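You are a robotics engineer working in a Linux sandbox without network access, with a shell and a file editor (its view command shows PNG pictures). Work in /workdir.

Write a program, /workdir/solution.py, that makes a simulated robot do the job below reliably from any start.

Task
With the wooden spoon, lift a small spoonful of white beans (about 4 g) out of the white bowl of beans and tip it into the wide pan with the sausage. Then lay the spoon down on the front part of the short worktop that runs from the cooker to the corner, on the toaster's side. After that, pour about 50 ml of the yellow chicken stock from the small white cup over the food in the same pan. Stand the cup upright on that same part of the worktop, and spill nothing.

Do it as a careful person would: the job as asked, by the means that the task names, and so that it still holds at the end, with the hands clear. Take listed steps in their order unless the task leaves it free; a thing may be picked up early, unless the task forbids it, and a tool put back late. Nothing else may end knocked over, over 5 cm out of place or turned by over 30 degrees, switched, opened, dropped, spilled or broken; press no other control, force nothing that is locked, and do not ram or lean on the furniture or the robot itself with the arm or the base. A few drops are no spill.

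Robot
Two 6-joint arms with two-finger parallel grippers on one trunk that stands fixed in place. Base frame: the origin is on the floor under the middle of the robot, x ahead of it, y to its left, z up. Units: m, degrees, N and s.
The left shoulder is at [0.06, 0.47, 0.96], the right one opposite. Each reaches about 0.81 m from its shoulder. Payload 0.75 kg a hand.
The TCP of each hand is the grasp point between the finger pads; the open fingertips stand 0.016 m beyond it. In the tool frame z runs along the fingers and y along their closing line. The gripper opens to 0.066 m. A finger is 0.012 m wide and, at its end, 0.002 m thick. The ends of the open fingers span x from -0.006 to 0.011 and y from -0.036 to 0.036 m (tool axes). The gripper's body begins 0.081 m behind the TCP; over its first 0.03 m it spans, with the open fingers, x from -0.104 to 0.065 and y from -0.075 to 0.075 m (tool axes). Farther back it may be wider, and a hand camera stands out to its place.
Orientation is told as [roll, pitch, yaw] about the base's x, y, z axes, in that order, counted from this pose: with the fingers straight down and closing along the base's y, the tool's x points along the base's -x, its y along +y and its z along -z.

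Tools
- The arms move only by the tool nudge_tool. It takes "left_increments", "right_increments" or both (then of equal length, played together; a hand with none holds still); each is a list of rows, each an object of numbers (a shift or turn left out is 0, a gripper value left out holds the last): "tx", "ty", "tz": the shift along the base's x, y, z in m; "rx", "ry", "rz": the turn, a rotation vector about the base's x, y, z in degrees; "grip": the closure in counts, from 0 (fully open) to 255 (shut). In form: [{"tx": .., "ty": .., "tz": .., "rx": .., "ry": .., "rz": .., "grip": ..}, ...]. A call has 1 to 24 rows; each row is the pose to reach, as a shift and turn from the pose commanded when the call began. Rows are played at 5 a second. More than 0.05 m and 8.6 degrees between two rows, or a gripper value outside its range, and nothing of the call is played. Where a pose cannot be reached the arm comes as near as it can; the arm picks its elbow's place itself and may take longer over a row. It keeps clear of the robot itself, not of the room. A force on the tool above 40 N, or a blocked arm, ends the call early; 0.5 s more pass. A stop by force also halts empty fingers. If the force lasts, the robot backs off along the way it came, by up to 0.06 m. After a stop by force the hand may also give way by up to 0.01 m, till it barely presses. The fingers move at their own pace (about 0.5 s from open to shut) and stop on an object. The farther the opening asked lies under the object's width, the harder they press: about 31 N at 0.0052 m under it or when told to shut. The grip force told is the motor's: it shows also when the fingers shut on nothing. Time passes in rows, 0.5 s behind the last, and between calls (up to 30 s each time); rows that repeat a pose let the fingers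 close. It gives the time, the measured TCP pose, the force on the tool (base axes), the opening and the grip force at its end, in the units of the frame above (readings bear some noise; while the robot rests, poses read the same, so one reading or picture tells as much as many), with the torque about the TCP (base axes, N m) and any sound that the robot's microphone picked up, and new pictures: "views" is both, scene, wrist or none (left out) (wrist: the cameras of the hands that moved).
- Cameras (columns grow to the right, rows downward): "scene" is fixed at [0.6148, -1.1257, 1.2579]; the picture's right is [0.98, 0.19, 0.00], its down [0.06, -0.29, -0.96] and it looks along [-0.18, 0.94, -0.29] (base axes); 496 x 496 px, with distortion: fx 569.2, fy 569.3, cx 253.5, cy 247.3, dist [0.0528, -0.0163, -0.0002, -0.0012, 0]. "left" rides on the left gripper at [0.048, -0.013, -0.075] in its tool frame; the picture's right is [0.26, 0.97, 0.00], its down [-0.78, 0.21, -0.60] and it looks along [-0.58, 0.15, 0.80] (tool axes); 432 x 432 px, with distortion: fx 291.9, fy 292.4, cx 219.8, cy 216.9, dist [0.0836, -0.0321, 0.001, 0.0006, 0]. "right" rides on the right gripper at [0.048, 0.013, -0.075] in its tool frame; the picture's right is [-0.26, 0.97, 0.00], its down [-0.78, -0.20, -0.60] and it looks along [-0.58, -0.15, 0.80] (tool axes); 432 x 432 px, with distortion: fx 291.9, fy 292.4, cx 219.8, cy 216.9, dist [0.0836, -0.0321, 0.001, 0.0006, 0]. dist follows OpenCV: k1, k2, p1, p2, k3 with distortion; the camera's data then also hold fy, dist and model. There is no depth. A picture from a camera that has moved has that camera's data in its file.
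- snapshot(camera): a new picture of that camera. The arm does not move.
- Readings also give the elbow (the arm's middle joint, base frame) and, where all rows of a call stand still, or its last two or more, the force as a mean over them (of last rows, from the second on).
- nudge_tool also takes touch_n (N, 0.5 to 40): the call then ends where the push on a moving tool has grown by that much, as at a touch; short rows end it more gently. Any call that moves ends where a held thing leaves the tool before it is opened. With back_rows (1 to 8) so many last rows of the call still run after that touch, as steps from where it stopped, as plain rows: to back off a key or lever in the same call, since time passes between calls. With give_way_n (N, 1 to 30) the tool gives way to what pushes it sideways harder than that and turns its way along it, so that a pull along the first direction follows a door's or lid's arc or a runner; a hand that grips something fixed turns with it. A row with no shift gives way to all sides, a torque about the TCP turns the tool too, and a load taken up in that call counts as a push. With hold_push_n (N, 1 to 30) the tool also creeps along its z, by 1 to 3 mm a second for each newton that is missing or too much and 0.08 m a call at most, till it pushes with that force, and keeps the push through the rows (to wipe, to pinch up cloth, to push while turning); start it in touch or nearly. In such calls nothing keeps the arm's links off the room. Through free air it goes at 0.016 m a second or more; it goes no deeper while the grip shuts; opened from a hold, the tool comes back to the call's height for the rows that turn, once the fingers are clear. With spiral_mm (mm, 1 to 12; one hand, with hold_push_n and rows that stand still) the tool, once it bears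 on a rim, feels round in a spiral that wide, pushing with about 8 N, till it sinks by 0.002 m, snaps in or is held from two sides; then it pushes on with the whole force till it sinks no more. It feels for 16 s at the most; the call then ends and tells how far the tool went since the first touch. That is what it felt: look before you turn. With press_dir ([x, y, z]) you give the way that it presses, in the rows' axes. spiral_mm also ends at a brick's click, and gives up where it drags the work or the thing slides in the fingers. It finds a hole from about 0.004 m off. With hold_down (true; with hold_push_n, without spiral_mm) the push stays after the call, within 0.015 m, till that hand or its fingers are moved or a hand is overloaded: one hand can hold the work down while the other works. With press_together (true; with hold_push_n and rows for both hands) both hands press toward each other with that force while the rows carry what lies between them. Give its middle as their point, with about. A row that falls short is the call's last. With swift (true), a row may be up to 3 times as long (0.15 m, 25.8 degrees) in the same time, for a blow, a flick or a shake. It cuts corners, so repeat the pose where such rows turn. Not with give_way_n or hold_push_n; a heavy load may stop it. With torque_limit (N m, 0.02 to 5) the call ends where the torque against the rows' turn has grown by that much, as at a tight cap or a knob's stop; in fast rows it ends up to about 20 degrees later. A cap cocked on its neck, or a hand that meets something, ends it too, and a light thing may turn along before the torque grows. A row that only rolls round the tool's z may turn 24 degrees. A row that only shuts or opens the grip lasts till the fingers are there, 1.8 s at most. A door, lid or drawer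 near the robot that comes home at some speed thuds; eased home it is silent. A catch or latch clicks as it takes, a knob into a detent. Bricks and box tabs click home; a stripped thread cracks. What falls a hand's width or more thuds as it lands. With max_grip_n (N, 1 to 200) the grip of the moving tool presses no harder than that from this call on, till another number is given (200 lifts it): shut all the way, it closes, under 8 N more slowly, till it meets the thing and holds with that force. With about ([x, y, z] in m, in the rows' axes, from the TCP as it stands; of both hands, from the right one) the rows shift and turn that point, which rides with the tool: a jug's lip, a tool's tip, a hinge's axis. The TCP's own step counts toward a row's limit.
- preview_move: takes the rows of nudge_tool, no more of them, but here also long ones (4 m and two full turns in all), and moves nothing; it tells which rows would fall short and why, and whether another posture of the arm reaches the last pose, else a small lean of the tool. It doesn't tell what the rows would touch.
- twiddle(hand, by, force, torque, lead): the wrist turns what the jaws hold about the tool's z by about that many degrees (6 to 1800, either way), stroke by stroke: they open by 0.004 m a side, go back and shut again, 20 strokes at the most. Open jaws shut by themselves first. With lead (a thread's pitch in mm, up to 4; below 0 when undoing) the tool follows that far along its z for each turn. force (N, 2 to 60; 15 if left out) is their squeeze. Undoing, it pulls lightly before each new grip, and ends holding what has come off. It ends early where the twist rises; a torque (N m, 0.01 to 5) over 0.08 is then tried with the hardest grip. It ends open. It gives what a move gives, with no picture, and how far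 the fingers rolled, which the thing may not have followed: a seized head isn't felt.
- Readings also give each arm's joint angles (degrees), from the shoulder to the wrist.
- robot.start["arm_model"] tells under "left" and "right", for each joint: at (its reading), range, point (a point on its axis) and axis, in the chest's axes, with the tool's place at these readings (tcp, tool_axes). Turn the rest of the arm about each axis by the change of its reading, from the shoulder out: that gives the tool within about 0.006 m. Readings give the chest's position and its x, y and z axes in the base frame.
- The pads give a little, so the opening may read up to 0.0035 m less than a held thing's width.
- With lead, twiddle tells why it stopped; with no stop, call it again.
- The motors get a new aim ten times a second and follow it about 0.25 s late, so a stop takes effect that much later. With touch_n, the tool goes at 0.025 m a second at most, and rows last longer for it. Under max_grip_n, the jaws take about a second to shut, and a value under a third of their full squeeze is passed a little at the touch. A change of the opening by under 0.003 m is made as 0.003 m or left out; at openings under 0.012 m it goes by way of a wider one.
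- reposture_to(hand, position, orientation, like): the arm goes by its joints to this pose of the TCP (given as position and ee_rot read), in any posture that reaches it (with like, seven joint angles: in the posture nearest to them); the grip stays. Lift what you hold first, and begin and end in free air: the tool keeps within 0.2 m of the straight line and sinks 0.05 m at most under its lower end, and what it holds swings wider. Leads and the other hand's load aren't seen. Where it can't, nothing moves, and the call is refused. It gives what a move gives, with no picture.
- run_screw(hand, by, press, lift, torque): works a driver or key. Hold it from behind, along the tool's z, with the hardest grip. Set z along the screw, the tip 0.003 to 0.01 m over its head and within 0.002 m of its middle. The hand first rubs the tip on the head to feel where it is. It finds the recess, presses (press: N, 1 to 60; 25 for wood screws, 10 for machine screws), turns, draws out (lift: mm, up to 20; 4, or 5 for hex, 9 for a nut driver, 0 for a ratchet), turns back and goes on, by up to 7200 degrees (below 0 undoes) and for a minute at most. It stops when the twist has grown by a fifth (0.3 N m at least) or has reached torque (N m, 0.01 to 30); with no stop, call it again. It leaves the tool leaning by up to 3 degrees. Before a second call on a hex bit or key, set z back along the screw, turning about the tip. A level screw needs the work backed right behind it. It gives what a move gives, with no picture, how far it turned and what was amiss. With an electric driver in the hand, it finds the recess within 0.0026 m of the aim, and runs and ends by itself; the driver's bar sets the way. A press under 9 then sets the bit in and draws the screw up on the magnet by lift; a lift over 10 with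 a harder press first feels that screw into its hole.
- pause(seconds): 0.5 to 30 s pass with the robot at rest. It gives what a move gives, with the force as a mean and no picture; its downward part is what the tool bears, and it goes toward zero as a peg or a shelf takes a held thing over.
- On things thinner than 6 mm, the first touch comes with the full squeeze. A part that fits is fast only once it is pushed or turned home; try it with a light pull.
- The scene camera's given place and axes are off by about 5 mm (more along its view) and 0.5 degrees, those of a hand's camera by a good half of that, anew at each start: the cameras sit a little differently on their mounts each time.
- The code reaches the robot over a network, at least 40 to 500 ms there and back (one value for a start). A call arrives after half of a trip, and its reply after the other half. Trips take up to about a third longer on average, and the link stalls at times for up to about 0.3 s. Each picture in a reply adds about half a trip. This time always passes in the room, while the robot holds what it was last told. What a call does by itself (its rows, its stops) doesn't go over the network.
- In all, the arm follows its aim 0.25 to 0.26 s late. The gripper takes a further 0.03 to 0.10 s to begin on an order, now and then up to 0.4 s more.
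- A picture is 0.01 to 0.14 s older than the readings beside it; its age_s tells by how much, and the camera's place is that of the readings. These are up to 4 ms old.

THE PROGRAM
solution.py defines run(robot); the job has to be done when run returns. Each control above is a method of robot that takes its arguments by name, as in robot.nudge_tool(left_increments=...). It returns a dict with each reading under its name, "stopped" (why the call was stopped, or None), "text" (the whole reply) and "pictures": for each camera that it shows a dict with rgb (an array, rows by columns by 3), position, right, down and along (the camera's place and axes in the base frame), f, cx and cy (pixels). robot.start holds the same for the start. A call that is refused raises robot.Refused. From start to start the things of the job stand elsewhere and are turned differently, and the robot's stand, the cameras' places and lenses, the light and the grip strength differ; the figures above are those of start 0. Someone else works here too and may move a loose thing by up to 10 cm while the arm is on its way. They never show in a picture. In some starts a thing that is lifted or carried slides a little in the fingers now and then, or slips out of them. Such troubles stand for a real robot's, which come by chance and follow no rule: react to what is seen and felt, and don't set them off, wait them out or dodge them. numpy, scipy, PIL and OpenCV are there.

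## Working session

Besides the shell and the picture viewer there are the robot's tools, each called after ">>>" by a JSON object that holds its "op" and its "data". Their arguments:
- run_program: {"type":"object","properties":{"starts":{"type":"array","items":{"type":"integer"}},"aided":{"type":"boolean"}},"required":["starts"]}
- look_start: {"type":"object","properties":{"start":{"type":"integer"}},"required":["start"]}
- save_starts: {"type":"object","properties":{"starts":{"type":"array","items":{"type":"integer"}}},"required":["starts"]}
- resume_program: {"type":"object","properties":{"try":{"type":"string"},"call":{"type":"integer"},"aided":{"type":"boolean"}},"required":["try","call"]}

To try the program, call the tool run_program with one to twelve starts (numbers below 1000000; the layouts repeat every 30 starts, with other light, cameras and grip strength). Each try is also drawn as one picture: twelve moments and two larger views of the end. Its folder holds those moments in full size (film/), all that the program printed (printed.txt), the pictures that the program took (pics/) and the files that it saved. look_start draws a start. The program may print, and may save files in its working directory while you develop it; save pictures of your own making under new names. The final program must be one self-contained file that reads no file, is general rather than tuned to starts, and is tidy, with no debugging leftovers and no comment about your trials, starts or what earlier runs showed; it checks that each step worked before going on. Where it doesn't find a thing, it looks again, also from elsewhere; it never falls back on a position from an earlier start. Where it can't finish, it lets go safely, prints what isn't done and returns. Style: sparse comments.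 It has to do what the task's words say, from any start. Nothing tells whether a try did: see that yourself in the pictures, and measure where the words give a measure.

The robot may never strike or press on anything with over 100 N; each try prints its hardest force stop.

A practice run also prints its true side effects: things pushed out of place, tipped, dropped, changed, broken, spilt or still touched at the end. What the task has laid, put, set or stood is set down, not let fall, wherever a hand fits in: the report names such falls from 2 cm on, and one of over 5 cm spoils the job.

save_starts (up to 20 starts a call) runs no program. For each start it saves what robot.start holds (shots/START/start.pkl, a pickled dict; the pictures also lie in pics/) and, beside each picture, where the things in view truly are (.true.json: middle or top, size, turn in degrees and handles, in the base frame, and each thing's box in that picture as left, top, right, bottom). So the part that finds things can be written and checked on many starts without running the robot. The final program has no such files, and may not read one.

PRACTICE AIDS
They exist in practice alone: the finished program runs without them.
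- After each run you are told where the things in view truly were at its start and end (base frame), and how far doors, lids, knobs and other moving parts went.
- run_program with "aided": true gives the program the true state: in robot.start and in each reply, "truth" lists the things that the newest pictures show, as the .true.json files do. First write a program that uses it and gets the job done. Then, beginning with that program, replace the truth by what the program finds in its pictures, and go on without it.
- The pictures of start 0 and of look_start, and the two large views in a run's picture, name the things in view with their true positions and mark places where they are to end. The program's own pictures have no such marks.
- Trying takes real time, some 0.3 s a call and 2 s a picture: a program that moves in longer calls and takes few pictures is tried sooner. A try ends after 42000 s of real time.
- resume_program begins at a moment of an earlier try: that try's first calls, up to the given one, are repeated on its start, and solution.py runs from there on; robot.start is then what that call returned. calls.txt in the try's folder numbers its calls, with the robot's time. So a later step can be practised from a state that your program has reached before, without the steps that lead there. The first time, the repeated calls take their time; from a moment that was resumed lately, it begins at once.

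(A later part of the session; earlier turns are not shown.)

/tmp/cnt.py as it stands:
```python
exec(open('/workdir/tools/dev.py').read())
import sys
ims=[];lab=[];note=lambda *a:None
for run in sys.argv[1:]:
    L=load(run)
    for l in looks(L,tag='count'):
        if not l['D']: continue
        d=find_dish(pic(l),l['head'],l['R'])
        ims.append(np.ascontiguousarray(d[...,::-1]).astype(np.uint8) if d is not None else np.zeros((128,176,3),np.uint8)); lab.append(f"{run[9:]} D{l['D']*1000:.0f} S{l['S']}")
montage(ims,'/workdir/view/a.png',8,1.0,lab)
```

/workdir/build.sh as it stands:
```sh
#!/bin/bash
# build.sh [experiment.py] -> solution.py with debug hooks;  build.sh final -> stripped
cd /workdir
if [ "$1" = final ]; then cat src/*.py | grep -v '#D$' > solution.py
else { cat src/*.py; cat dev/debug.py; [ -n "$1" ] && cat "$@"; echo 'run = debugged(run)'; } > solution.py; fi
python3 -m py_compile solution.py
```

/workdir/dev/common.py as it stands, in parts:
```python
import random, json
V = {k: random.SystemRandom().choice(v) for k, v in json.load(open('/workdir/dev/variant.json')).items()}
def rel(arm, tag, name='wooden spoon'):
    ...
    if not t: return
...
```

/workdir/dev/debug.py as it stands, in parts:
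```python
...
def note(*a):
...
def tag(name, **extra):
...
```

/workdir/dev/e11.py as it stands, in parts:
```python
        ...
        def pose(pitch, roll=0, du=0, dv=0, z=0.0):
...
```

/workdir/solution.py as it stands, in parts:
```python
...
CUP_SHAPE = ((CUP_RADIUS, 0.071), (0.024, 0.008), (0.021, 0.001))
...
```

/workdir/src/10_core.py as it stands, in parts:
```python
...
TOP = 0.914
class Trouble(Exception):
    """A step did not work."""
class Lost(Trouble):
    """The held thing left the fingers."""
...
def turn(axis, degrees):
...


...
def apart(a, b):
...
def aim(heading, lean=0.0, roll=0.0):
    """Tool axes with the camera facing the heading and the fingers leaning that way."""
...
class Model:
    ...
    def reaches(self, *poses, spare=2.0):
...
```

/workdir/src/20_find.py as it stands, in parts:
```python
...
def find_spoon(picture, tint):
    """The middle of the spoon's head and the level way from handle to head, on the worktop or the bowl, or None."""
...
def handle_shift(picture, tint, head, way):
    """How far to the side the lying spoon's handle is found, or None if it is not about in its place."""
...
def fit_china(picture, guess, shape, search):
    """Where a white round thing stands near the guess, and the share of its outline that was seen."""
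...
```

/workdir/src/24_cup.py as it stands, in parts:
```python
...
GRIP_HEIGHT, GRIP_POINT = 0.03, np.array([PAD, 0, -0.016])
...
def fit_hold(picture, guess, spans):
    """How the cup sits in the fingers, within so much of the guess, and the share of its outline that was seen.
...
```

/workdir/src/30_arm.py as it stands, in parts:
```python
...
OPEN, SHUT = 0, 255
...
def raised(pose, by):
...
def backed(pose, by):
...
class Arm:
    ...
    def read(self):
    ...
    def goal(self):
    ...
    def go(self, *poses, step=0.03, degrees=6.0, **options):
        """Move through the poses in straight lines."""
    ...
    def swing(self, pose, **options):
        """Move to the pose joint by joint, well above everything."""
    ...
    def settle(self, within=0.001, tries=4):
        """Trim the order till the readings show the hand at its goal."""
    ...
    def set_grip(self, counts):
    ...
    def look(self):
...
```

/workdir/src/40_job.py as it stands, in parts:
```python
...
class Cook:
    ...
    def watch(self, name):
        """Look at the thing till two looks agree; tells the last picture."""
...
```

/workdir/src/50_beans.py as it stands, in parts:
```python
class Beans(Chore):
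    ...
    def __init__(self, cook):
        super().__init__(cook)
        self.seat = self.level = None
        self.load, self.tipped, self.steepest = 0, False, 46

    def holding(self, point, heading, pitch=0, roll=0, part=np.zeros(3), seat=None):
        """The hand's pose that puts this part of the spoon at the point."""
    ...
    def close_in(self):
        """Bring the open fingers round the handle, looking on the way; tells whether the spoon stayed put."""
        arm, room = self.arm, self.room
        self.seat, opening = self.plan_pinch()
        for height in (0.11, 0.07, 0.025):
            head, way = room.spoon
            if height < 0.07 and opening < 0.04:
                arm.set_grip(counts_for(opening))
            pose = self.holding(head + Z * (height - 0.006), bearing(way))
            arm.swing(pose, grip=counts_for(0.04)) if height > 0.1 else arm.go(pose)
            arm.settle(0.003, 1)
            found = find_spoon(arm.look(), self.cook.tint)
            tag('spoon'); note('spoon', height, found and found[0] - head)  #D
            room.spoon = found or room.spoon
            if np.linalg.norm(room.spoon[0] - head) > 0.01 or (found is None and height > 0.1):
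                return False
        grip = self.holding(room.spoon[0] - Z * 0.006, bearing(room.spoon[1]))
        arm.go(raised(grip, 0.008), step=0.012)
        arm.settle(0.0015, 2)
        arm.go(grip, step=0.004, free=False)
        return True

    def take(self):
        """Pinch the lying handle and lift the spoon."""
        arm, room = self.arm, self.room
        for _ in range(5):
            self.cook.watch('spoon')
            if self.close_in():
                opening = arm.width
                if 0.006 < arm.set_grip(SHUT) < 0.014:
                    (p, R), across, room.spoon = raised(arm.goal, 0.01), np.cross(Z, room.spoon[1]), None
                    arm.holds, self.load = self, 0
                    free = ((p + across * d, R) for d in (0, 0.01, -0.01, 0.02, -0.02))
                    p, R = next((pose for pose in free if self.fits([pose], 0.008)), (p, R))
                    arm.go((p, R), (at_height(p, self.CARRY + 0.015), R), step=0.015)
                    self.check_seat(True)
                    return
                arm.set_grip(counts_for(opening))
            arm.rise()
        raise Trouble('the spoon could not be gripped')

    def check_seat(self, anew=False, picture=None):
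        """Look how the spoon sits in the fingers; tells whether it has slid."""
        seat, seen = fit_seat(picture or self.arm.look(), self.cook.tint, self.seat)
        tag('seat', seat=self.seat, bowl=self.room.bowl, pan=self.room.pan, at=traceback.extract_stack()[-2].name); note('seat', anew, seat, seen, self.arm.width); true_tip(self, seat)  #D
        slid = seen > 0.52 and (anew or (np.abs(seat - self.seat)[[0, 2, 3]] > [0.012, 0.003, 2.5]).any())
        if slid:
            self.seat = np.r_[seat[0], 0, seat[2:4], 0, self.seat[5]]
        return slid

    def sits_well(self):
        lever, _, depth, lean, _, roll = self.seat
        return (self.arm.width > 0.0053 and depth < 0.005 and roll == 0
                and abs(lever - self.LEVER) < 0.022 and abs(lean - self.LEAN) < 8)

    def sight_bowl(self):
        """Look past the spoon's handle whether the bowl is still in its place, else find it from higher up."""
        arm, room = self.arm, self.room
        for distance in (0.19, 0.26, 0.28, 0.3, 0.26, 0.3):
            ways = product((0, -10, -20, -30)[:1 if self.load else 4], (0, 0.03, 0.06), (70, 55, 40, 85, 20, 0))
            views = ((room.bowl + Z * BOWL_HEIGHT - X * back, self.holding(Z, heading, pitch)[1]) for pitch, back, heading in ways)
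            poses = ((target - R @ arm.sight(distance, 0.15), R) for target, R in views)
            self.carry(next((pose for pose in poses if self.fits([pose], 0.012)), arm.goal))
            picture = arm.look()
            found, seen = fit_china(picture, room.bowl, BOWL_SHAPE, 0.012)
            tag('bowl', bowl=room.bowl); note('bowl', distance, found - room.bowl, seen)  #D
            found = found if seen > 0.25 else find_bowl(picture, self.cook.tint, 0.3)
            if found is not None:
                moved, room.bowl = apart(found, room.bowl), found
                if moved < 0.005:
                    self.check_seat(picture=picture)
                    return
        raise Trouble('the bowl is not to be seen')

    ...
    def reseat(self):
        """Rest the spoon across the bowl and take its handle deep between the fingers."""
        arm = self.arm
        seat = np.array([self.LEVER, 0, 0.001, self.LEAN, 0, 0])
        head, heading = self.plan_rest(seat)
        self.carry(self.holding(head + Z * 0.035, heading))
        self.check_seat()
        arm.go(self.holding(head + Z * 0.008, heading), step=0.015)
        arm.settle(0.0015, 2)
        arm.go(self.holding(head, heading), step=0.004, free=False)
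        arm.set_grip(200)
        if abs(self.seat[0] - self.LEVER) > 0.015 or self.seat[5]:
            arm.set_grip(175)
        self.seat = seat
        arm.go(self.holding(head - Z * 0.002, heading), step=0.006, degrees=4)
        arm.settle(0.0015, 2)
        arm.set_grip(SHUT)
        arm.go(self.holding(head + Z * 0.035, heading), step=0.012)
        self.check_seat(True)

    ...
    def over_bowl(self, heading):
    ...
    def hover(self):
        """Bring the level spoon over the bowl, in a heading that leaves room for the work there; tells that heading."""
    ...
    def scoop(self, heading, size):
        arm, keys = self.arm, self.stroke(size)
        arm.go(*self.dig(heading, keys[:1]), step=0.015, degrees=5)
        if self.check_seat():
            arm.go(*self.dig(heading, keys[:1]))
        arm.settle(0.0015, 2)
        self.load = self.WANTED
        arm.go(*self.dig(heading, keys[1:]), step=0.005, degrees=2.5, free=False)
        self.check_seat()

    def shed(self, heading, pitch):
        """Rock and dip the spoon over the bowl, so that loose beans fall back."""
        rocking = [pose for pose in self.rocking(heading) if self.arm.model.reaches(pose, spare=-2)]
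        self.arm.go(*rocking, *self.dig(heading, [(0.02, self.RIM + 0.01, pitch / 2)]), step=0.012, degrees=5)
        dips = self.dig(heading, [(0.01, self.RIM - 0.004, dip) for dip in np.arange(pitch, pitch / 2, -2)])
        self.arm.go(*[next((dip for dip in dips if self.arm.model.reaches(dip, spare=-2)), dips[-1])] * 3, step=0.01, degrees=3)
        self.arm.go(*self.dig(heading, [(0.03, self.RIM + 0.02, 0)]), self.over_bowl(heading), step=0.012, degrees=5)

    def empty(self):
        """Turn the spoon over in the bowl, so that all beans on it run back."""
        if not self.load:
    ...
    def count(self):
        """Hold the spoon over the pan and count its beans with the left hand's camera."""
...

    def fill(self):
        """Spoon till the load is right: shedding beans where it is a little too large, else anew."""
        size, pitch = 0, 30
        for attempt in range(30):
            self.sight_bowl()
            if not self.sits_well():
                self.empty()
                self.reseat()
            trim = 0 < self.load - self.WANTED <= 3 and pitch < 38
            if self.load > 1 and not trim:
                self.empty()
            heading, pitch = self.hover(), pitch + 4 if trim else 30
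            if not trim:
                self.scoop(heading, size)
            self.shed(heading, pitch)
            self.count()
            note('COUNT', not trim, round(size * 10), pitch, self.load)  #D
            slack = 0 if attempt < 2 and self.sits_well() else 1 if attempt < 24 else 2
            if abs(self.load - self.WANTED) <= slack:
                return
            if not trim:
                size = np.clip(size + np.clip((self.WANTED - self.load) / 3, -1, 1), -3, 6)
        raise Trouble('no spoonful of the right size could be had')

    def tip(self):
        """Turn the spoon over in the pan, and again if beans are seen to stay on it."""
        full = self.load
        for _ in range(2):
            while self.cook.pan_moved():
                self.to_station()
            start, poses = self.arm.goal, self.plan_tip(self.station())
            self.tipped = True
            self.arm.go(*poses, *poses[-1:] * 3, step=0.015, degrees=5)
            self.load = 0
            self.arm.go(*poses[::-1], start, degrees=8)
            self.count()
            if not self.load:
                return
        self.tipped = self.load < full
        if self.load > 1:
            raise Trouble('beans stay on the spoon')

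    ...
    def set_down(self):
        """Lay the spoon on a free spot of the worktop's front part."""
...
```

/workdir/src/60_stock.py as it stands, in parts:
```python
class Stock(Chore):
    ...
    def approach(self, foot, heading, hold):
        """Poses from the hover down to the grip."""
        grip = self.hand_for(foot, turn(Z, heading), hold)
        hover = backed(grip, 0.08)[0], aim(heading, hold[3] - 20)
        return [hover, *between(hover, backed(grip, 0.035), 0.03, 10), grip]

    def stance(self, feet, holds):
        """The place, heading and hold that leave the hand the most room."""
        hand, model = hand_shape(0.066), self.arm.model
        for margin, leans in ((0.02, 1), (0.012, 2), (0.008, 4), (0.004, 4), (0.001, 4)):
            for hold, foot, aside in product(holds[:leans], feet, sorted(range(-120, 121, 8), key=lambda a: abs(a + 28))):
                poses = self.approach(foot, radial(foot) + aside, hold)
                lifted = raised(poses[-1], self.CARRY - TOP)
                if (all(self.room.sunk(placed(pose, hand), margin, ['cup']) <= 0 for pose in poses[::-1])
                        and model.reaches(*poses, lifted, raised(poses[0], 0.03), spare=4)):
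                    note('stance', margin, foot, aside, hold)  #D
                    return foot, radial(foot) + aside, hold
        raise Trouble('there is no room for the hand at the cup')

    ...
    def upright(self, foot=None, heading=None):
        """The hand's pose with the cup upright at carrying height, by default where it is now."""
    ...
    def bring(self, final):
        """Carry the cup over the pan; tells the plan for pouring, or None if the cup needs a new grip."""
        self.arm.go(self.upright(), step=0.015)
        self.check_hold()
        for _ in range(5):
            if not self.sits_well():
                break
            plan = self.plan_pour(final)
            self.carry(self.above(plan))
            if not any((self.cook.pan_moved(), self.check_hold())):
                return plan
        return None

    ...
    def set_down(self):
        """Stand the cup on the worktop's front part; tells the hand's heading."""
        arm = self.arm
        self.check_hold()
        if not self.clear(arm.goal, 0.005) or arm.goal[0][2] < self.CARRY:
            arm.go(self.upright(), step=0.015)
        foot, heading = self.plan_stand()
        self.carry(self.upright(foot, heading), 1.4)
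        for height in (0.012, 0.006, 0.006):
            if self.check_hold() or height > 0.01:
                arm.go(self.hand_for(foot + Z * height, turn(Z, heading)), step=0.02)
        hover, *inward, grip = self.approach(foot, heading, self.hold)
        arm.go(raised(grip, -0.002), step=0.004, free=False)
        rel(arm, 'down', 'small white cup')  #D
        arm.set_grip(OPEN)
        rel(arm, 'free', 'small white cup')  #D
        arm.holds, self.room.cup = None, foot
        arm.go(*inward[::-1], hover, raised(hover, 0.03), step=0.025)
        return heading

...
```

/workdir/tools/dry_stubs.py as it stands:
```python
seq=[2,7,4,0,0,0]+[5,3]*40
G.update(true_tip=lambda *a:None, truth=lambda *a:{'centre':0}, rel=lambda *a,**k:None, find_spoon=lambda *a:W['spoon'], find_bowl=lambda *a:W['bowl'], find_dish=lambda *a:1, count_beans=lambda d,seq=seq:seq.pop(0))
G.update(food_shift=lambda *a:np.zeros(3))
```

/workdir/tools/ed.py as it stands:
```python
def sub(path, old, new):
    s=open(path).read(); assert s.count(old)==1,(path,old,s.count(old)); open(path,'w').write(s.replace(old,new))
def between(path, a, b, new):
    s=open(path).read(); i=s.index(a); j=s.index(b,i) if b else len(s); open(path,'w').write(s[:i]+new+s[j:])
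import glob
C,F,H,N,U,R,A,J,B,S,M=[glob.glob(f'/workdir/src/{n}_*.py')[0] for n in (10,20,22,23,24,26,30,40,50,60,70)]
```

```bash
cd /workdir && python3 - <<'E'
exec(open('tools/ed.py').read())
sub(B,"        self.load, self.tipped, self.steepest = 0, False, 46\n","        self.load, self.steepest = 0, 46\n        self.tipped = self.askew = False\n")
between(B,"            found = find_spoon(arm.look(), self.cook.tint)","        grip = self.holding(room.spoon[0]",'''            picture = arm.look()
            found, shift = find_spoon(picture, self.cook.tint), handle_shift(picture, self.cook.tint, head, way)
            tag('spoon'); note('spoon', height, found and found[0] - head, shift)  #D
            if found is None and shift is None:
                return False
            room.spoon = found or (head + shift, way)
            if np.linalg.norm(room.spoon[0] - head) > 0.01:
                return False
''')
between(B,"        slid = seen > 0.52 and","    def sight_bowl",'''        self.askew = seen < 0.52 or abs(seat[5] - self.seat[5]) > 12 or self.arm.width < 0.0045
        slid = seen >= 0.52 and (anew or (np.abs(seat - self.seat)[2:4] > [0.003, 2.5]).any())
        if slid:
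            self.seat = np.r_[self.seat[:2], seat[2:4], self.seat[4:]]
        return slid

    def sits_well(self, within=8):
        lever, _, depth, lean, _, roll = self.seat
        return (not self.askew and self.arm.width > 0.0053 and depth < 0.005
                and (lever, roll) == (self.LEVER, 0) and abs(lean - self.LEAN) < within)

''')
between(B,"        if abs(self.seat[0] - self.LEVER) > 0.015 or self.seat[5]:","            arm.set_grip(175)","        if abs(self.seat[0] - self.LEVER) > 0.005 or self.seat[5]:\n")
between(B,"    def fill(self):","    def tip(self):",'''    def mend_grip(self):
        """Seat the spoon anew; where it has rolled or is not made out, lay it down and pick it up first."""
        self.empty()
        if self.askew:
            note('RESET')  #D
            self.set_down()
            self.take()
            self.sight_bowl()
        self.reseat()

    def fill(self):
        """Spoon till the load is right: shedding beans where it is a little too large, else anew."""
        size, pitch = 0, 30
        for attempt in range(30):
            self.sight_bowl()
            trim = 0 < self.load - self.WANTED <= 3 and pitch < 42 and self.sits_well(12)
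            if not trim and not self.sits_well():
                self.mend_grip()
            elif not trim and self.load > 1:
                self.empty()
            heading, pitch = self.hover(), pitch + 4 if trim else 30
            if not trim:
                self.scoop(heading, size)
            if not self.sits_well(14):
                continue
            self.shed(heading, pitch)
            self.count()
            note('COUNT', not trim, round(size * 10), pitch, self.load)  #D
            if abs(self.load - self.WANTED) <= (0 if attempt < 7 else 1 if attempt < 24 else 2):
                return
            if not trim:
                size = np.clip(size + np.clip((self.WANTED + 1 - self.load) / 3, -1, 1), -3, 6)
        raise Trouble('no spoonful of the right size could be had')

''')
sub(B,'''self.over_bowl(heading), step=0.012, degrees=5)
''','''self.over_bowl(heading), step=0.012, degrees=5)
        if self.check_seat():
            self.arm.go(self.over_bowl(heading), step=0.012, degrees=5)
''')

sub(S,"hover = backed(grip, 0.08)[0], aim(heading, hold[3] - 20)","hover = backed(grip, 0.08)[0] + Z * 0.02, aim(heading, hold[3] - 22)")
between(S,"    def take(self):","    def sits_well",'''    def close_on(self, heading, hold):
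        """Shut the fingers if the cup is seen between them; tells whether they have it."""
        arm = self.arm
        hold, seen = fit_hold(arm.look(), hold, (0.012, 0.007, 0.008, 1.5, 0.75))
        tag('straddle'); note('straddle', hold, seen); rel(arm, 'open', 'small white cup')  #D
        if seen < 0.4:
            return False
        if np.abs(hold[:2]).max() > 0.004:
            arm.go((arm.pose[0] + turn(Z, heading) @ [*hold[:2], 0], arm.goal[1]))
            hold[0] = 0
        if not 0.036 < arm.set_grip(SHUT) < 0.05:
            return False
        self.seen_hold, seen = fit_hold(arm.look(), hold * [1, 0, 1, 1, 0], (0.006, 0.0024, 0.005, 3, 1.5))
        tag('held'); note('hold', self.seen_hold, seen); rel(arm, 'held', 'small white cup')  #D
        p, R = arm.pose
        self.hold = np.r_[self.seen_hold[:2], TOP + GRIP_HEIGHT - (p + R @ GRIP_POINT)[2], np.degrees(np.arccos(-R[2, 2])), 0]
        note('   HOLD', self.hold)  #D
        return True

    def take(self):
        arm, room = self.arm, self.room
        for least in (0.35, 0.3, 0.25, 0.2, 0.15):
            room.back = max(room.back, room.cup[0] + 0.05)
            foot, heading, hold = self.stance([room.cup], self.HOLDS)
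            hover, *inward, grip = self.approach(foot, heading, hold)
            arm.swing(raised(hover, 0.02), grip=OPEN)
            arm.go(hover)
            arm.settle(0.003, 2)
            found, seen = fit_china(arm.look(), foot, CUP_SHAPE, 0.006)
            tag('hover', cup=foot); note('hover', found - foot, seen)  #D
            if seen > least and apart(found, foot) < 0.008:
                arm.go(*inward, step=0.02)
                arm.go(grip, step=0.012)
                arm.settle(0.002, 3)
                if self.close_on(heading, hold):
                    arm.holds, room.cup = self, None
                    return
                arm.set_grip(OPEN)
                arm.go(*inward[::-1], hover, step=0.02)
            arm.go(raised(hover, 0.02))
            self.cook.watch('cup')
        raise Trouble('the cup could not be gripped')

    def check_hold(self):
        """Look how the cup sits in the fingers; tells whether it has slid."""
        hold, seen = fit_hold(self.arm.look(), self.seen_hold, (0.012, 0.0004, 0.045, 18, 0.75))
        tag('held'); note('hold', hold, seen); rel(self.arm, 'held', 'small white cup')  #D
        if self.arm.width < 0.02:
            raise Lost('the cup left the fingers')
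        change = (hold - self.seen_hold) * [1, 0, 1, 1, 0]
        slid = seen > 0.4 and (np.abs(change) > [0.004, 1, 0.004, 4, 1]).any()
        if slid:
            self.hold, self.seen_hold = self.hold + change, hold
        return slid

''')
sub(S,"model.reaches(*poses, lifted, raised(poses[0], 0.03), spare=4)","model.reaches(*poses, lifted, raised(poses[0], 0.02), spare=4)")
sub(S,"arm.go(*inward[::-1], hover, raised(hover, 0.03), step=0.025)","arm.go(*inward[::-1], hover, raised(hover, 0.02), step=0.025)")
sub(S,"        self.arm.go(self.upright(), step=0.015)\n","        self.arm.go(self.upright(), step=V['lift'])\n")
E
echo '{"dry":[0],"lift":[0.005]}' > dev/variant.json; sed -i 's/^G.update(food_shift/G.update(handle_shift=lambda *a:None,food_shift/' tools/dry_stubs.py; sed -i 's/^seq=.*/seq=[2,7,4,0,0,0]+[5,3]*40/' tools/dry_stubs.py;  ./build.sh dev/common.py; OMP_NUM_THREADS=1 python3 tools/dry.py 'range(30)' '[0,2]' 'SETBACK' | cut -c1-300
```

```text
3.2 ok (0.18, ['persist', 'serve', 'take', 'go']) 
23.2 ok (0.176, ['persist', 'serve', 'take', 'go']) 
60 runs 2 bad; rows 943.0 calls 160.0
```

```bash
cd /workdir && python3 - <<'E'
exec(open('tools/ed.py').read())
sub(B,'''            if not self.sits_well(14):
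                continue
            self.shed(heading, pitch)
''','''            if self.sits_well(14):
                self.shed(heading, pitch)
            if not self.sits_well(14):
                self.empty()
                continue
''')
sub(S,"step=V['lift']","step=0.005")
E
cat tools/brief.py | head -30; echo '{"dry":[1]}' > dev/variant.json; ./build.sh dev/common.py; OMP_NUM_THREADS=1 python3 tools/dry.py 'range(4)' '[0]' 'SETBACK' | cut -c1-300
```

```text
import sys,re,glob,os,time
for run in [r for a in sys.argv[1:] for r in sorted(glob.glob(f'/workdir/runs/{a}*'))]:
    out=[]
    if not os.path.exists(run+'/notes.txt'): continue
    for l in open(run+'/notes.txt'):
        if not l.startswith('[') or '   err' in l: continue
        n=l[1:l.index(']')]; b=re.sub(r'np.float\d+','',l[l.index(']')+2:].strip()); v=[float(x) for x in re.findall(r'-?\d+\.?\d*(?:e-?\d+)?',b)]
        if b.startswith('V '): out.append(re.sub(r"[ ']",'',b[2:]))
        elif b.startswith('COUNT'): out.append((f'D{v[0]:.0f}' if 'True' in b else '')+f's{v[1]:.0f}={v[2]:.0f}')
        elif b.startswith('rest'): out.append('R')
        elif b.startswith('TIP '): out.append('TIP')
        elif b.startswith('LAID'): out.append('LAID')
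        elif b.startswith('PLAN'): out.append(f'pour{v[0]:.0f}off{v[1]*1000:.0f}')
        elif b.startswith('RESULT') and v[0]: out.append(f'{v[0]:.1f}ml')
        elif b.startswith(('stopped','LOST','Trace','SLIP')): out.append(f'<{n} {b[:26]}>')
    print(os.path.basename(run),f"{(os.path.getmtime(run+'/notes.txt')-os.path.getmtime(run+'/solution.py'))/60:.0f}min",' '.join(out))
4 runs 0 bad; rows 930.0 calls 158.0
```

>>> {"op": "run_program", "data": {"starts": [0,9,10,36,45,46,67,84,85,49], "aided": true}}

```text
start 0: the program ran to its end; ended at 977 s after 535 calls; force stops 0; side effects: none; picture: runs/029_start0/film.png
truly, at the start (base frame, m): wooden spoon middle [0.402, -0.352, 0.92], turned 93.0 degrees; bean bowl middle [0.532, -0.484, 0.95], turned 83.0 degrees; saute pan middle [0.455, 0.054, 0.967], turned -154.0 degrees; short worktop top [0.52, -0.39, 0.914], turned -90.0 degrees; small white cup middle [0.509, -0.331, 0.95], turned -128.0 degrees; phone middle [0.425, 0.695, 0.918], turned -72.0 degrees
truly, at the end (base frame, m): wooden spoon middle [0.41, -0.367, 0.92], turned 90.0 degrees; bean bowl middle [0.532, -0.484, 0.95], turned 82.0 degrees; saute pan middle [0.455, 0.054, 0.967], turned -154.0 degrees; short worktop top [0.52, -0.39, 0.914], turned -90.0 degrees; small white cup middle [0.517, -0.259, 0.95], turned -105.0 degrees; phone middle [0.425, 0.695, 0.918], turned -72.0 degrees
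truly, parts that move: toaster cancel button slides from 0 (shut) to 2 (open) mm: -0 at the start, -0 to -0 on the way, -0 at the end; toaster browning dial turns from 0 (shut) to 250 (open) degrees: 100 at the start, 100 to 100 on the way, 100 at the end; gadget drawer slides from 0 (shut) to 380 (open) mm: 0 at the start, 0 to 0 on the way, 0 at the end; toaster lever slides from 0 (shut) to 76 (open) mm: -0 at the start, -0 to -0 on the way, -0 at the end; rear right ring knob turns from 0 (shut) to 165 (open) degrees: 0 at the start, 0 to 0 on the way, 0 at the end; oven dial turns from 0 (shut) to 260 (open) degrees: 0 at the start, 0 to 0 on the way, 0 at the end; front right ring knob turns from 0 (shut) to 165 (open) degrees: 0 at the start, 0 to 0 on the way, 0 at the end; oven light button slides from 0 (shut) to 2 (open) mm: -0 at the start, -0 to -0 on the way, -0 at the end

start 9: the program ran to its end; ended at 581 s after 291 calls; force stops 0; side effects: none; picture: runs/029_start9/film.png
truly, at the start (base frame, m): wooden spoon middle [0.349, -0.423, 0.92], turned 89.0 degrees; bean bowl middle [0.479, -0.458, 0.95], turned -5.0 degrees; saute pan middle [0.404, 0.054, 0.967], turned -154.0 degrees; short worktop top [0.47, -0.39, 0.914], turned -90.0 degrees; small white cup middle [0.448, -0.324, 0.95], turned -21.0 degrees; phone middle [0.375, 0.695, 0.918], turned -72.0 degrees; toaster cancel button middle [0.596, -0.468, 0.952], slid to -0.0 (shut 0.0, open 0.002); toaster browning dial middle [0.584, -0.527, 0.952], turned to 100.0 degrees (shut 0.0, open 250.0); saucepan middle [0.626, 0.52, 0.992], turned 142.0 degrees; toaster lever middle [0.696, -0.512, 1.04], slid to -0.0 (shut 0.0, open 0.076)
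truly, at the end (base frame, m): wooden spoon middle [0.361, -0.483, 0.92], turned 89.0 degrees; bean bowl middle [0.479, -0.458, 0.95], turned -5.0 degrees; saute pan middle [0.404, 0.054, 0.967], turned -154.0 degrees; short worktop top [0.47, -0.39, 0.914], turned -90.0 degrees; small white cup middle [0.473, -0.26, 0.95], turned -10.0 degrees; phone middle [0.375, 0.695, 0.918], turned -72.0 degrees; toaster cancel button middle [0.596, -0.468, 0.952], slid to -0.0 (shut 0.0, open 0.002); toaster browning dial middle [0.584, -0.527, 0.952], turned to 100.0 degrees (shut 0.0, open 250.0); saucepan middle [0.626, 0.52, 0.992], turned 142.0 degrees; toaster lever middle [0.696, -0.512, 1.04], slid to -0.0 (shut 0.0, open 0.076)
truly, parts that move: toaster cancel button slides from 0 (shut) to 2 (open) mm: -0 at the start, -0 to -0 on the way, -0 at the end; toaster browning dial turns from 0 (shut) to 250 (open) degrees: 100 at the start, 100 to 100 on the way, 100 at the end; toaster lever slides from 0 (shut) to 76 (open) mm: -0 at the start, -0 to -0 on the way, -0 at the end; gadget drawer slides from 0 (shut) to 380 (open) mm: 0 at the start, 0 to 0 on the way, 0 at the end; oven dial turns from 0 (shut) to 260 (open) degrees: 0 at the start, 0 to 0 on the way, 0 at the end; rear right ring knob turns from 0 (shut) to 165 (open) degrees: 0 at the start, 0 to 0 on the way, 0 at the end; front right ring knob turns from 0 (shut) to 165 (open) degrees: 0 at the start, 0 to 0 on the way, 0 at the end; oven light button slides from 0 (shut) to 2 (open) mm: -0 at the start, -0 to -0 on the way, -0 at the end

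start 10: the program ran to its end; ended at 359 s after 198 calls; force stops 0; side effects: none; picture: runs/029_start10/film.png
truly, at the start (base frame, m): wooden spoon middle [0.452, -0.352, 0.92], turned 93.0 degrees; bean bowl middle [0.578, -0.44, 0.95], turned -90.0 degrees; saute pan middle [0.431, 0.054, 0.967], turned -178.0 degrees; short worktop top [0.57, -0.39, 0.914], turned -90.0 degrees; small white cup middle [0.596, -0.179, 0.95], turned 78.0 degrees; phone middle [0.475, 0.695, 0.918], turned -72.0 degrees
truly, at the end (base frame, m): wooden spoon middle [0.453, -0.544, 0.92], turned 89.0 degrees; bean bowl middle [0.578, -0.44, 0.95], turned -91.0 degrees; saute pan middle [0.431, 0.054, 0.967], turned -178.0 degrees; short worktop top [0.57, -0.39, 0.914], turned -90.0 degrees; small white cup middle [0.558, -0.259, 0.95], turned 12.0 degrees; phone middle [0.475, 0.695, 0.918], turned -72.0 degrees
truly, parts that move: toaster cancel button slides from 0 (shut) to 2 (open) mm: -0 at the start, -0 to -0 on the way, -0 at the end; toaster browning dial turns from 0 (shut) to 250 (open) degrees: 100 at the start, 100 to 100 on the way, 100 at the end; gadget drawer slides from 0 (shut) to 380 (open) mm: 0 at the start, 0 to 0 on the way, 0 at the end; toaster lever slides from 0 (shut) to 76 (open) mm: -0 at the start, -0 to -0 on the way, -0 at the end; rear right ring knob turns from 0 (shut) to 165 (open) degrees: 0 at the start, 0 to 0 on the way, 0 at the end; oven dial turns from 0 (shut) to 260 (open) degrees: 0 at the start, 0 to 0 on the way, 0 at the end; front right ring knob turns from 0 (shut) to 165 (open) degrees: 0 at the start, 0 to 0 on the way, 0 at the end

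start 36: the program ran to its end; ended at 675 s after 322 calls; force stops 0; side effects: none; picture: runs/029_start36/film.png
truly, at the start (base frame, m): wooden spoon middle [0.352, -0.352, 0.92], turned 93.0 degrees; bean bowl middle [0.478, -0.44, 0.95], turned -90.0 degrees; saute pan middle [0.485, 0.077, 0.967], turned 6.0 degrees; short worktop top [0.47, -0.39, 0.914], turned -90.0 degrees; small white cup middle [0.496, -0.229, 0.95], turned 102.0 degrees; phone middle [0.375, 0.695, 0.918], turned -72.0 degrees; toaster cancel button middle [0.595, -0.468, 0.952], slid to -0.0 (shut 0.0, open 0.002); saucepan middle [0.626, 0.52, 0.992], turned 142.0 degrees; toaster browning dial middle [0.583, -0.527, 0.952], turned to 100.0 degrees (shut 0.0, open 250.0)
truly, at the end (base frame, m): wooden spoon middle [0.365, -0.301, 0.92], turned 89.0 degrees; bean bowl middle [0.479, -0.441, 0.95], turned -92.0 degrees; saute pan middle [0.485, 0.077, 0.967], turned 6.0 degrees; short worktop top [0.47, -0.39, 0.914], turned -90.0 degrees; small white cup middle [0.495, -0.261, 0.95], turned 74.0 degrees; phone middle [0.375, 0.695, 0.918], turned -72.0 degrees; toaster cancel button middle [0.595, -0.468, 0.952], slid to -0.0 (shut 0.0, open 0.002); saucepan middle [0.626, 0.52, 0.992], turned 142.0 degrees; toaster browning dial middle [0.583, -0.527, 0.952], turned to 100.0 degrees (shut 0.0, open 250.0)
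truly, parts that move: toaster cancel button slides from 0 (shut) to 2 (open) mm: -0 at the start, -0 to -0 on the way, -0 at the end; toaster browning dial turns from 0 (shut) to 250 (open) degrees: 100 at the start, 100 to 100 on the way, 100 at the end; gadget drawer slides from 0 (shut) to 380 (open) mm: 0 at the start, 0 to 0 on the way, 0 at the end; toaster lever slides from 0 (shut) to 76 (open) mm: -0 at the start, -0 to -0 on the way, -0 at the end; front right ring knob turns from 0 (shut) to 165 (open) degrees: 0 at the start, 0 to 0 on the way, 0 at the end

start 45: the program ran to its end; ended at 602 s after 297 calls; force stops 0; side effects: none; picture: runs/029_start45/film.png
truly, at the start (base frame, m): wooden spoon middle [0.35, -0.377, 0.92], turned -86.0 degrees; bean bowl middle [0.49, -0.455, 0.95], turned 90.0 degrees; saute pan middle [0.479, 0.027, 0.967], turned -176.0 degrees; short worktop top [0.47, -0.39, 0.914], turned -90.0 degrees; small white cup middle [0.463, -0.288, 0.95], turned -135.0 degrees; phone middle [0.375, 0.695, 0.918], turned -72.0 degrees; toaster cancel button middle [0.595, -0.468, 0.952], slid to -0.0 (shut 0.0, open 0.002); saucepan middle [0.626, 0.52, 0.992], turned 142.0 degrees; toaster browning dial middle [0.583, -0.527, 0.952], turned to 100.0 degrees (shut 0.0, open 250.0); salt pig middle [0.651, -0.249, 0.973], turned -108.0 degrees
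truly, at the end (base frame, m): wooden spoon middle [0.364, -0.32, 0.92], turned 65.0 degrees; bean bowl middle [0.491, -0.457, 0.95], turned 86.0 degrees; saute pan middle [0.479, 0.027, 0.967], turned -176.0 degrees; short worktop top [0.47, -0.39, 0.914], turned -90.0 degrees; small white cup middle [0.469, -0.298, 0.95], turned 142.0 degrees; phone middle [0.375, 0.695, 0.918], turned -72.0 degrees; toaster cancel button middle [0.595, -0.468, 0.952], slid to -0.0 (shut 0.0, open 0.002); saucepan middle [0.626, 0.52, 0.992], turned 142.0 degrees; toaster browning dial middle [0.583, -0.527, 0.952], turned to 100.0 degrees (shut 0.0, open 250.0); salt pig middle [0.651, -0.249, 0.973], turned -108.0 degrees
truly, parts that move: toaster cancel button slides from 0 (shut) to 2 (open) mm: -0 at the start, -0 to -0 on the way, -0 at the end; toaster browning dial turns from 0 (shut) to 250 (open) degrees: 100 at the start, 100 to 100 on the way, 100 at the end; gadget drawer slides from 0 (shut) to 380 (open) mm: 0 at the start, 0 to 0 on the way, 0 at the end; toaster lever slides from 0 (shut) to 76 (open) mm: -0 at the start, -0 to -0 on the way, -0 at the end; microwave start button slides from 0 (shut) to 2 (open) mm: -0 at the start, -0 to -0 on the way, -0 at the end; microwave stop button slides from 0 (shut) to 2 (open) mm: -0 at the start, -0 to -0 on the way, -0 at the end; microwave time dial turns from 0 (shut) to 240 (open) degrees: 0 at the start, 0 to 0 on the way, 0 at the end; oven dial turns from 0 (shut) to 260 (open) degrees: 0 at the start, 0 to 0 on the way, 0 at the end

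start 46: the program ran to its end; ended at 424 s after 235 calls; force stops 0; side effects: none; picture: runs/029_start46/film.png
truly, at the start (base frame, m): wooden spoon middle [0.402, -0.352, 0.92], turned 93.0 degrees; bean bowl middle [0.544, -0.417, 0.95], turned -88.0 degrees; saute pan middle [0.455, 0.054, 0.967], turned -154.0 degrees; small white cup middle [0.559, -0.294, 0.95], turned 2.0 degrees; phone middle [0.425, 0.695, 0.918], turned -72.0 degrees
truly, at the end (base frame, m): wooden spoon middle [0.41, -0.304, 0.92], turned 90.0 degrees; bean bowl middle [0.546, -0.42, 0.95], turned -93.0 degrees; saute pan middle [0.455, 0.054, 0.967], turned -154.0 degrees; short worktop top [0.52, -0.39, 0.914], turned -90.0 degrees; small white cup middle [0.539, -0.26, 0.95], turned -2.0 degrees; phone middle [0.425, 0.695, 0.918], turned -72.0 degrees
truly, parts that move: toaster cancel button slides from 0 (shut) to 2 (open) mm: -0 at the start, -0 to -0 on the way, -0 at the end; toaster browning dial turns from 0 (shut) to 250 (open) degrees: 100 at the start, 100 to 100 on the way, 100 at the end; gadget drawer slides from 0 (shut) to 380 (open) mm: 0 at the start, 0 to 0 on the way, 0 at the end; toaster lever slides from 0 (shut) to 76 (open) mm: -0 at the start, -0 to -0 on the way, -0 at the end; rear right ring knob turns from 0 (shut) to 165 (open) degrees: 0 at the start, 0 to 0 on the way, 0 at the end; oven dial turns from 0 (shut) to 260 (open) degrees: 0 at the start, 0 to 0 on the way, 0 at the end; front right ring knob turns from 0 (shut) to 165 (open) degrees: 0 at the start, 0 to 0 on the way, 0 at the end

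start 67: the program ran to its end; ended at 237 s after 150 calls; force stops 0; side effects: none; picture: runs/029_start67/film.png
truly, at the start (base frame, m): wooden spoon middle [0.336, -0.402, 0.92], turned 96.0 degrees; bean bowl middle [0.48, -0.483, 0.95], turned 100.0 degrees; saute pan middle [0.404, 0.054, 0.967], turned -154.0 degrees; short worktop top [0.47, -0.39, 0.914], turned -90.0 degrees; small white cup middle [0.503, -0.285, 0.95], turned -152.0 degrees; phone middle [0.375, 0.695, 0.918], turned -72.0 degrees; saucepan middle [0.626, 0.52, 0.992], turned 142.0 degrees; toaster cancel button middle [0.596, -0.468, 0.952], slid to -0.0 (shut 0.0, open 0.002); toaster browning dial middle [0.584, -0.527, 0.952], turned to 100.0 degrees (shut 0.0, open 250.0)
truly, at the end (base frame, m): wooden spoon middle [0.358, -0.368, 0.92], turned 90.0 degrees; bean bowl middle [0.48, -0.483, 0.95], turned 100.0 degrees; saute pan middle [0.404, 0.054, 0.967], turned -154.0 degrees; short worktop top [0.47, -0.39, 0.914], turned -90.0 degrees; small white cup middle [0.467, -0.259, 0.95], turned -163.0 degrees; phone middle [0.375, 0.695, 0.918], turned -72.0 degrees; saucepan middle [0.626, 0.52, 0.992], turned 142.0 degrees; toaster cancel button middle [0.596, -0.468, 0.952], slid to -0.0 (shut 0.0, open 0.002)
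truly, parts that move: toaster cancel button slides from 0 (shut) to 2 (open) mm: -0 at the start, -0 to -0 on the way, -0 at the end; toaster browning dial turns from 0 (shut) to 250 (open) degrees: 100 at the start, 100 to 100 on the way, 100 at the end; gadget drawer slides from 0 (shut) to 380 (open) mm: 0 at the start, 0 to 0 on the way, 0 at the end; toaster lever slides from 0 (shut) to 76 (open) mm: -0 at the start, -0 to -0 on the way, -0 at the end; oven dial turns from 0 (shut) to 260 (open) degrees: 0 at the start, 0 to 0 on the way, 0 at the end; rear right ring knob turns from 0 (shut) to 165 (open) degrees: 0 at the start, 0 to 0 on the way, 0 at the end; front right ring knob turns from 0 (shut) to 165 (open) degrees: 0 at the start, 0 to 0 on the way, 0 at the end; oven light button slides from 0 (shut) to 2 (open) mm: -0 at the start, -0 to -0 on the way, -0 at the end

start 84: the program ran to its end; ended at 516 s after 287 calls; force stops 0; side effects: none; picture: runs/029_start84/film.png
truly, at the start (base frame, m): wooden spoon middle [0.352, -0.352, 0.92], turned 93.0 degrees; bean bowl middle [0.488, -0.382, 0.95], turned 177.0 degrees; saute pan middle [0.484, 0.051, 0.967], turned -171.0 degrees; small white cup middle [0.45, -0.225, 0.95], turned -172.0 degrees; phone middle [0.375, 0.695, 0.918], turned -72.0 degrees; toaster cancel button middle [0.595, -0.468, 0.952], slid to -0.0 (shut 0.0, open 0.002); saucepan middle [0.626, 0.52, 0.992], turned 142.0 degrees; toaster browning dial middle [0.583, -0.527, 0.952], turned to 100.0 degrees (shut 0.0, open 250.0); salt pig middle [0.651, -0.249, 0.973], turned -108.0 degrees
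truly, at the end (base frame, m): wooden spoon middle [0.364, -0.498, 0.92], turned 91.0 degrees; bean bowl middle [0.488, -0.382, 0.95], turned 177.0 degrees; saute pan middle [0.484, 0.051, 0.967], turned -171.0 degrees; small white cup middle [0.472, -0.238, 0.95], turned -175.0 degrees; phone middle [0.375, 0.695, 0.918], turned -72.0 degrees; toaster cancel button middle [0.595, -0.468, 0.952], slid to -0.0 (shut 0.0, open 0.002); saucepan middle [0.626, 0.52, 0.992], turned 142.0 degrees; toaster browning dial middle [0.583, -0.527, 0.952], turned to 100.0 degrees (shut 0.0, open 250.0)
truly, parts that move: toaster cancel button slides from 0 (shut) to 2 (open) mm: -0 at the start, -0 to -0 on the way, -0 at the end; toaster browning dial turns from 0 (shut) to 250 (open) degrees: 100 at the start, 100 to 100 on the way, 100 at the end; gadget drawer slides from 0 (shut) to 380 (open) mm: 0 at the start, 0 to 0 on the way, 0 at the end; toaster lever slides from 0 (shut) to 76 (open) mm: -0 at the start, -0 to -0 on the way, -0 at the end; oven dial turns from 0 (shut) to 260 (open) degrees: 0 at the start, 0 to 0 on the way, 0 at the end; rear right ring knob turns from 0 (shut) to 165 (open) degrees: 0 at the start, 0 to 0 on the way, 0 at the end; oven light button slides from 0 (shut) to 2 (open) mm: -0 at the start, -0 to -0 on the way, -0 at the end; front right ring knob turns from 0 (shut) to 165 (open) degrees: 0 at the start, 0 to 0 on the way, 0 at the end

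start 85: the program ran to its end; ended at 582 s after 331 calls; force stops 0; side effects: none; picture: runs/029_start85/film.png
truly, at the start (base frame, m): wooden spoon middle [0.402, -0.352, 0.92], turned 93.0 degrees; bean bowl middle [0.539, -0.479, 0.95], turned 89.0 degrees; saute pan middle [0.455, 0.054, 0.967], turned -154.0 degrees; short worktop top [0.52, -0.39, 0.914], turned -90.0 degrees; small white cup middle [0.485, -0.277, 0.95], turned -12.0 degrees; phone middle [0.425, 0.695, 0.918], turned -72.0 degrees
truly, at the end (base frame, m): wooden spoon middle [0.408, -0.35, 0.92], turned 89.0 degrees; bean bowl middle [0.539, -0.48, 0.95], turned 87.0 degrees; saute pan middle [0.455, 0.054, 0.967], turned -154.0 degrees; short worktop top [0.52, -0.39, 0.914], turned -90.0 degrees; small white cup middle [0.516, -0.257, 0.95], turned 26.0 degrees; phone middle [0.425, 0.695, 0.918], turned -72.0 degrees
truly, parts that move: toaster browning dial turns from 0 (shut) to 250 (open) degrees: 100 at the start, 100 to 100 on the way, 100 at the end; gadget drawer slides from 0 (shut) to 380 (open) mm: 0 at the start, 0 to 0 on the way, 0 at the end; toaster cancel button slides from 0 (shut) to 2 (open) mm: -0 at the start, -0 to -0 on the way, -0 at the end; toaster lever slides from 0 (shut) to 76 (open) mm: -0 at the start, -0 to -0 on the way, -0 at the end; oven dial turns from 0 (shut) to 260 (open) degrees: 0 at the start, 0 to 0 on the way, 0 at the end; rear right ring knob turns from 0 (shut) to 165 (open) degrees: 0 at the start, 0 to 0 on the way, 0 at the end; front right ring knob turns from 0 (shut) to 165 (open) degrees: 0 at the start, 0 to 0 on the way, 0 at the end; oven light button slides from 0 (shut) to 2 (open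) mm: -0 at the start, -0 to -0 on the way, -0 at the end

start 49: the program ran to its end; ended at 226 s after 145 calls; force stops 0; side effects: none; picture: runs/029_start49/film.png
truly, at the start (base frame, m): wooden spoon middle [0.402, -0.352, 0.92], turned 93.0 degrees; bean bowl middle [0.531, -0.427, 0.95], turned 93.0 degrees; saute pan middle [0.418, 0.098, 0.967], turned 179.0 degrees; small white cup middle [0.526, -0.293, 0.95], turned -100.0 degrees; phone middle [0.425, 0.695, 0.918], turned -72.0 degrees
truly, at the end (base frame, m): wooden spoon middle [0.404, -0.548, 0.92], turned 89.0 degrees; bean bowl middle [0.531, -0.427, 0.95], turned 93.0 degrees; saute pan middle [0.418, 0.098, 0.967], turned 179.0 degrees; small white cup middle [0.516, -0.262, 0.95], turned -114.0 degrees; phone middle [0.425, 0.695, 0.918], turned -72.0 degrees
truly, parts that move: toaster cancel button slides from 0 (shut) to 2 (open) mm: -0 at the start, -0 to -0 on the way, -0 at the end; toaster browning dial turns from 0 (shut) to 250 (open) degrees: 100 at the start, 100 to 100 on the way, 100 at the end; gadget drawer slides from 0 (shut) to 380 (open) mm: 0 at the start, 0 to 0 on the way, 0 at the end; toaster lever slides from 0 (shut) to 76 (open) mm: -0 at the start, -0 to -0 on the way, -0 at the end; microwave time dial turns from 0 (shut) to 240 (open) degrees: 0 at the start, 0 to 0 on the way, 0 at the end; microwave stop button slides from 0 (shut) to 2 (open) mm: -0 at the start, -0 to -0 on the way, -0 at the end; microwave start button slides from 0 (shut) to 2 (open) mm: -0 at the start, -0 to -0 on the way, -0 at the end; rear right ring knob turns from 0 (shut) to 165 (open) degrees: 0 at the start, 0 to 0 on the way, 0 at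 the end
```

```bash
cd /workdir; sed -i "s/elif b.startswith(('stopped','LOST','Trace','SLIP')): out.append(f'<{n} {b\[:26\]}>')/elif b.startswith(('SETBACK','Trace','RESET')): out.append(f'<{n} {b.replace(\"SETBACK \",\"\").replace(\"(right hand): the held thing\",\"\")[:30]}>')/" tools/brief.py; python3 tools/brief.py 029 | cut -c1-420; N=30 python3 tools/cups.py 029_start0 029_start9 029_start45 029_start85 029_start84; cat tools/cnt.py
```

```text
029_start0 19min {dry:1} R D0s30=5 s34=5 s38=3 <102 RESET> R D0s30=6 s34=5 s38=5 s42=0 <200 RESET> <227 stopped in row 8  left the too> <253 stopped in row 5  left the too> <278 stopped in row 6  left the too> R <333 RESET> R D0s30=0 R D10s30=2 D20s30=4 TIP LAID pour73off92 50.0ml
029_start10 7min {dry:1} R D0s30=5 s34=5 R D0s30=4 TIP LAID pour73off0 50.0ml
029_start36 13min {dry:1} R D0s30=5 s34=3 D0s30=2 R D10s30=5 s34=5 s38=5 s42=2 D10s30=0 D20s30=7 s34=6 s38=6 s42=2 R D13s30=4 TIP LAID pour71off5 50.0ml
029_start45 11min {dry:1} R <72 RESET> R D0s30=2 D10s30=7 D3s30=4 TIP LAID pour80off87 50.0ml
029_start46 8min {dry:1} R D0s30=6 s34=6 s38=6 s42=6 D-3s30=2 R D7s30=2 D17s30=4 TIP LAID pour70off102 50.0ml
029_start49 6min {dry:1} R D0s30=5 s34=4 TIP LAID pour67off87 50.0ml
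029_start67 4min {dry:1} R D0s30=4 TIP LAID pour73off10 50.0ml
029_start84 10min {dry:1} R D0s30=3 D7s30=0 D17s30=5 s34=5 s38=5 s42=0 R D17s30=1 D27s30=1 R D37s30=5 TIP LAID pour72off80 50.0ml
029_start85 12min {dry:1} R D0s30=5 s34=0 <98 RESET> R D0s30=0 R D10s30=2 <208 RESET> R D20s30=4 TIP LAID pour73off97 50.0ml
029_start9 12min {dry:1} R D0s30=3 D7s30=0 D17s30=3 R D23s30=5 s34=5 s38=0 D23s30=6 s34=0 D20s30=3 TIP LAID pour73off15 50.0ml
029_start0 !stopped in row 8 (right hand): the held thing left t !stopped in row 5 (right hand): the held thing left t !stopped in row 6 (right hand): the held thing left t 
  G18.1 S(m20,-88,l55) h66 514S:0,1,a56,g6 516H:0,2,a56,g5 518H:-0,1,a57,g6 521H:0,1,a57,g7 522H:-0,1,a56,g7 S(m20,-72,l55) 524H:-5,0,a59,g5/heldt6 526H:-5,-0,a60,g6 527H:-5,-0,a60,g6 down0 
  G17.4
029_start9 
  G19.1 S(m12,-40,l55) h72 249S:1,-0,a55,g7 251H:1,0,a56,g7 253H:-0,-20,a55,g7 254H:-0,-20,a56,g6 S(m20,-32,l55) 256H:1,-20,a56,g8 258H:1,-20,a56,g8 259H:1,-20,a56,g8 down0 
  G18.1 S(m20,-32,l55) h89 270S:-1,-1,a56,g7 272H:-2,-1,a56,g7 274H:-2,-0,a55,g7 277H:-2,-0,a56,g8 278H:-2,-0,a55,g7 S(m20,-32,l55) 280H:-2,-1,a55,g7 282H:-2,-1,a55,g7 283H:-2,-1,a55,g7 down0 
  G18.5
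029_start45 
  G17.2 S(m8,-32,l40) h80 245S:-1,-4,a41,g7 247H:-1,-4,a40,g6 249H:-2,-4,a40,g7 250H:-2,-4,a40,g6 S(m20,-112,l40) 252H:-2,-4,a40,g6 254H:-2,-4,a40,g6 255H:-2,-4,a40,g6 down0 
  G25.8 S(m12,-112,l48) h59 268S:-0,-1,a48,g6 270H:-1,-1,a49,g5 272H:-1,1,a47,g6 276H:-1,-16,a51,g6 279H:-1,0,a49,g7 282H:-1,-0,a49,g6 283H:-2,0,a46,g4 S(m20,-112,l47) 286H:-1,0,a49,g6 288H:-1,-1,a47,g6 289H:-1,-2,a47,g6 down0 
  G25.3
029_start85 
  G18.9 S(m12,-96,l55) h64 310S:-0,-1,a55,g6 312H:-0,-1,a56,g6 314H:0,-1,a55,g7 317H:-0,-2,a55,g6 318H:-0,-2,a55,g6 S(m20,-80,l55) 320H:-4,-1,a55,g5 322H:-2,-2,a59,g7/heldt3 323H:-2,-2,a59,g6/heldt3 down0 
  G16.8
029_start84 
  G17.6 S(m20,-32,l55) h74 266S:-2,0,a55,g5 268H:-1,0,a55,g7 270H:-1,0,a55,g6 273H:-1,1,a55,g7 274H:-1,1,a55,g7 S(m20,-32,l55) 276H:-1,0,a54,g7 278H:-1,0,a55,g7 279H:-1,0,a55,g7 down0 
  G17.6
exec(open('/workdir/tools/dev.py').read())
import sys
ims=[];lab=[];N=[];note=lambda *a:N.append(a)
mode=sys.argv[1]
for run in sys.argv[2:]:
    if not os.path.exists(f'/workdir/runs/{run}/log.pkl'): continue
    L=load(run); got=[]
    for l in looks(L,tag='count'):
        d=find_dish(pic(l),l['head'],l['R'])
        if d is None: got.append((cv2.resize(bgr(pic(l)),(176,128)),run[9:]+' none',9)); continue
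        c=count_beans(d); im=np.ascontiguousarray(np.clip(d[...,::-1]*235/np.percentile(d,99.7),0,255)).astype(np.uint8); b,m=count_beans.masks
        if 'm' in mode: im[b&~shrink(b,3)]=(255,0,0)
        dots(im,cells(m),r=1)
        got.append((im,f"{run[9:]} {N[-1][1]}/{N[-1][2]}={c:.1f}",c))
    if 'z' not in mode: got=[g for g in got if g[2]>0.3]
    if 'l' in mode: got=got[-1:]
    ims+=[g[0] for g in got]; lab+=[g[1] for g in got]
montage(ims,'/workdir/view/a.png',min(8,len(ims)),1.0,lab)
```

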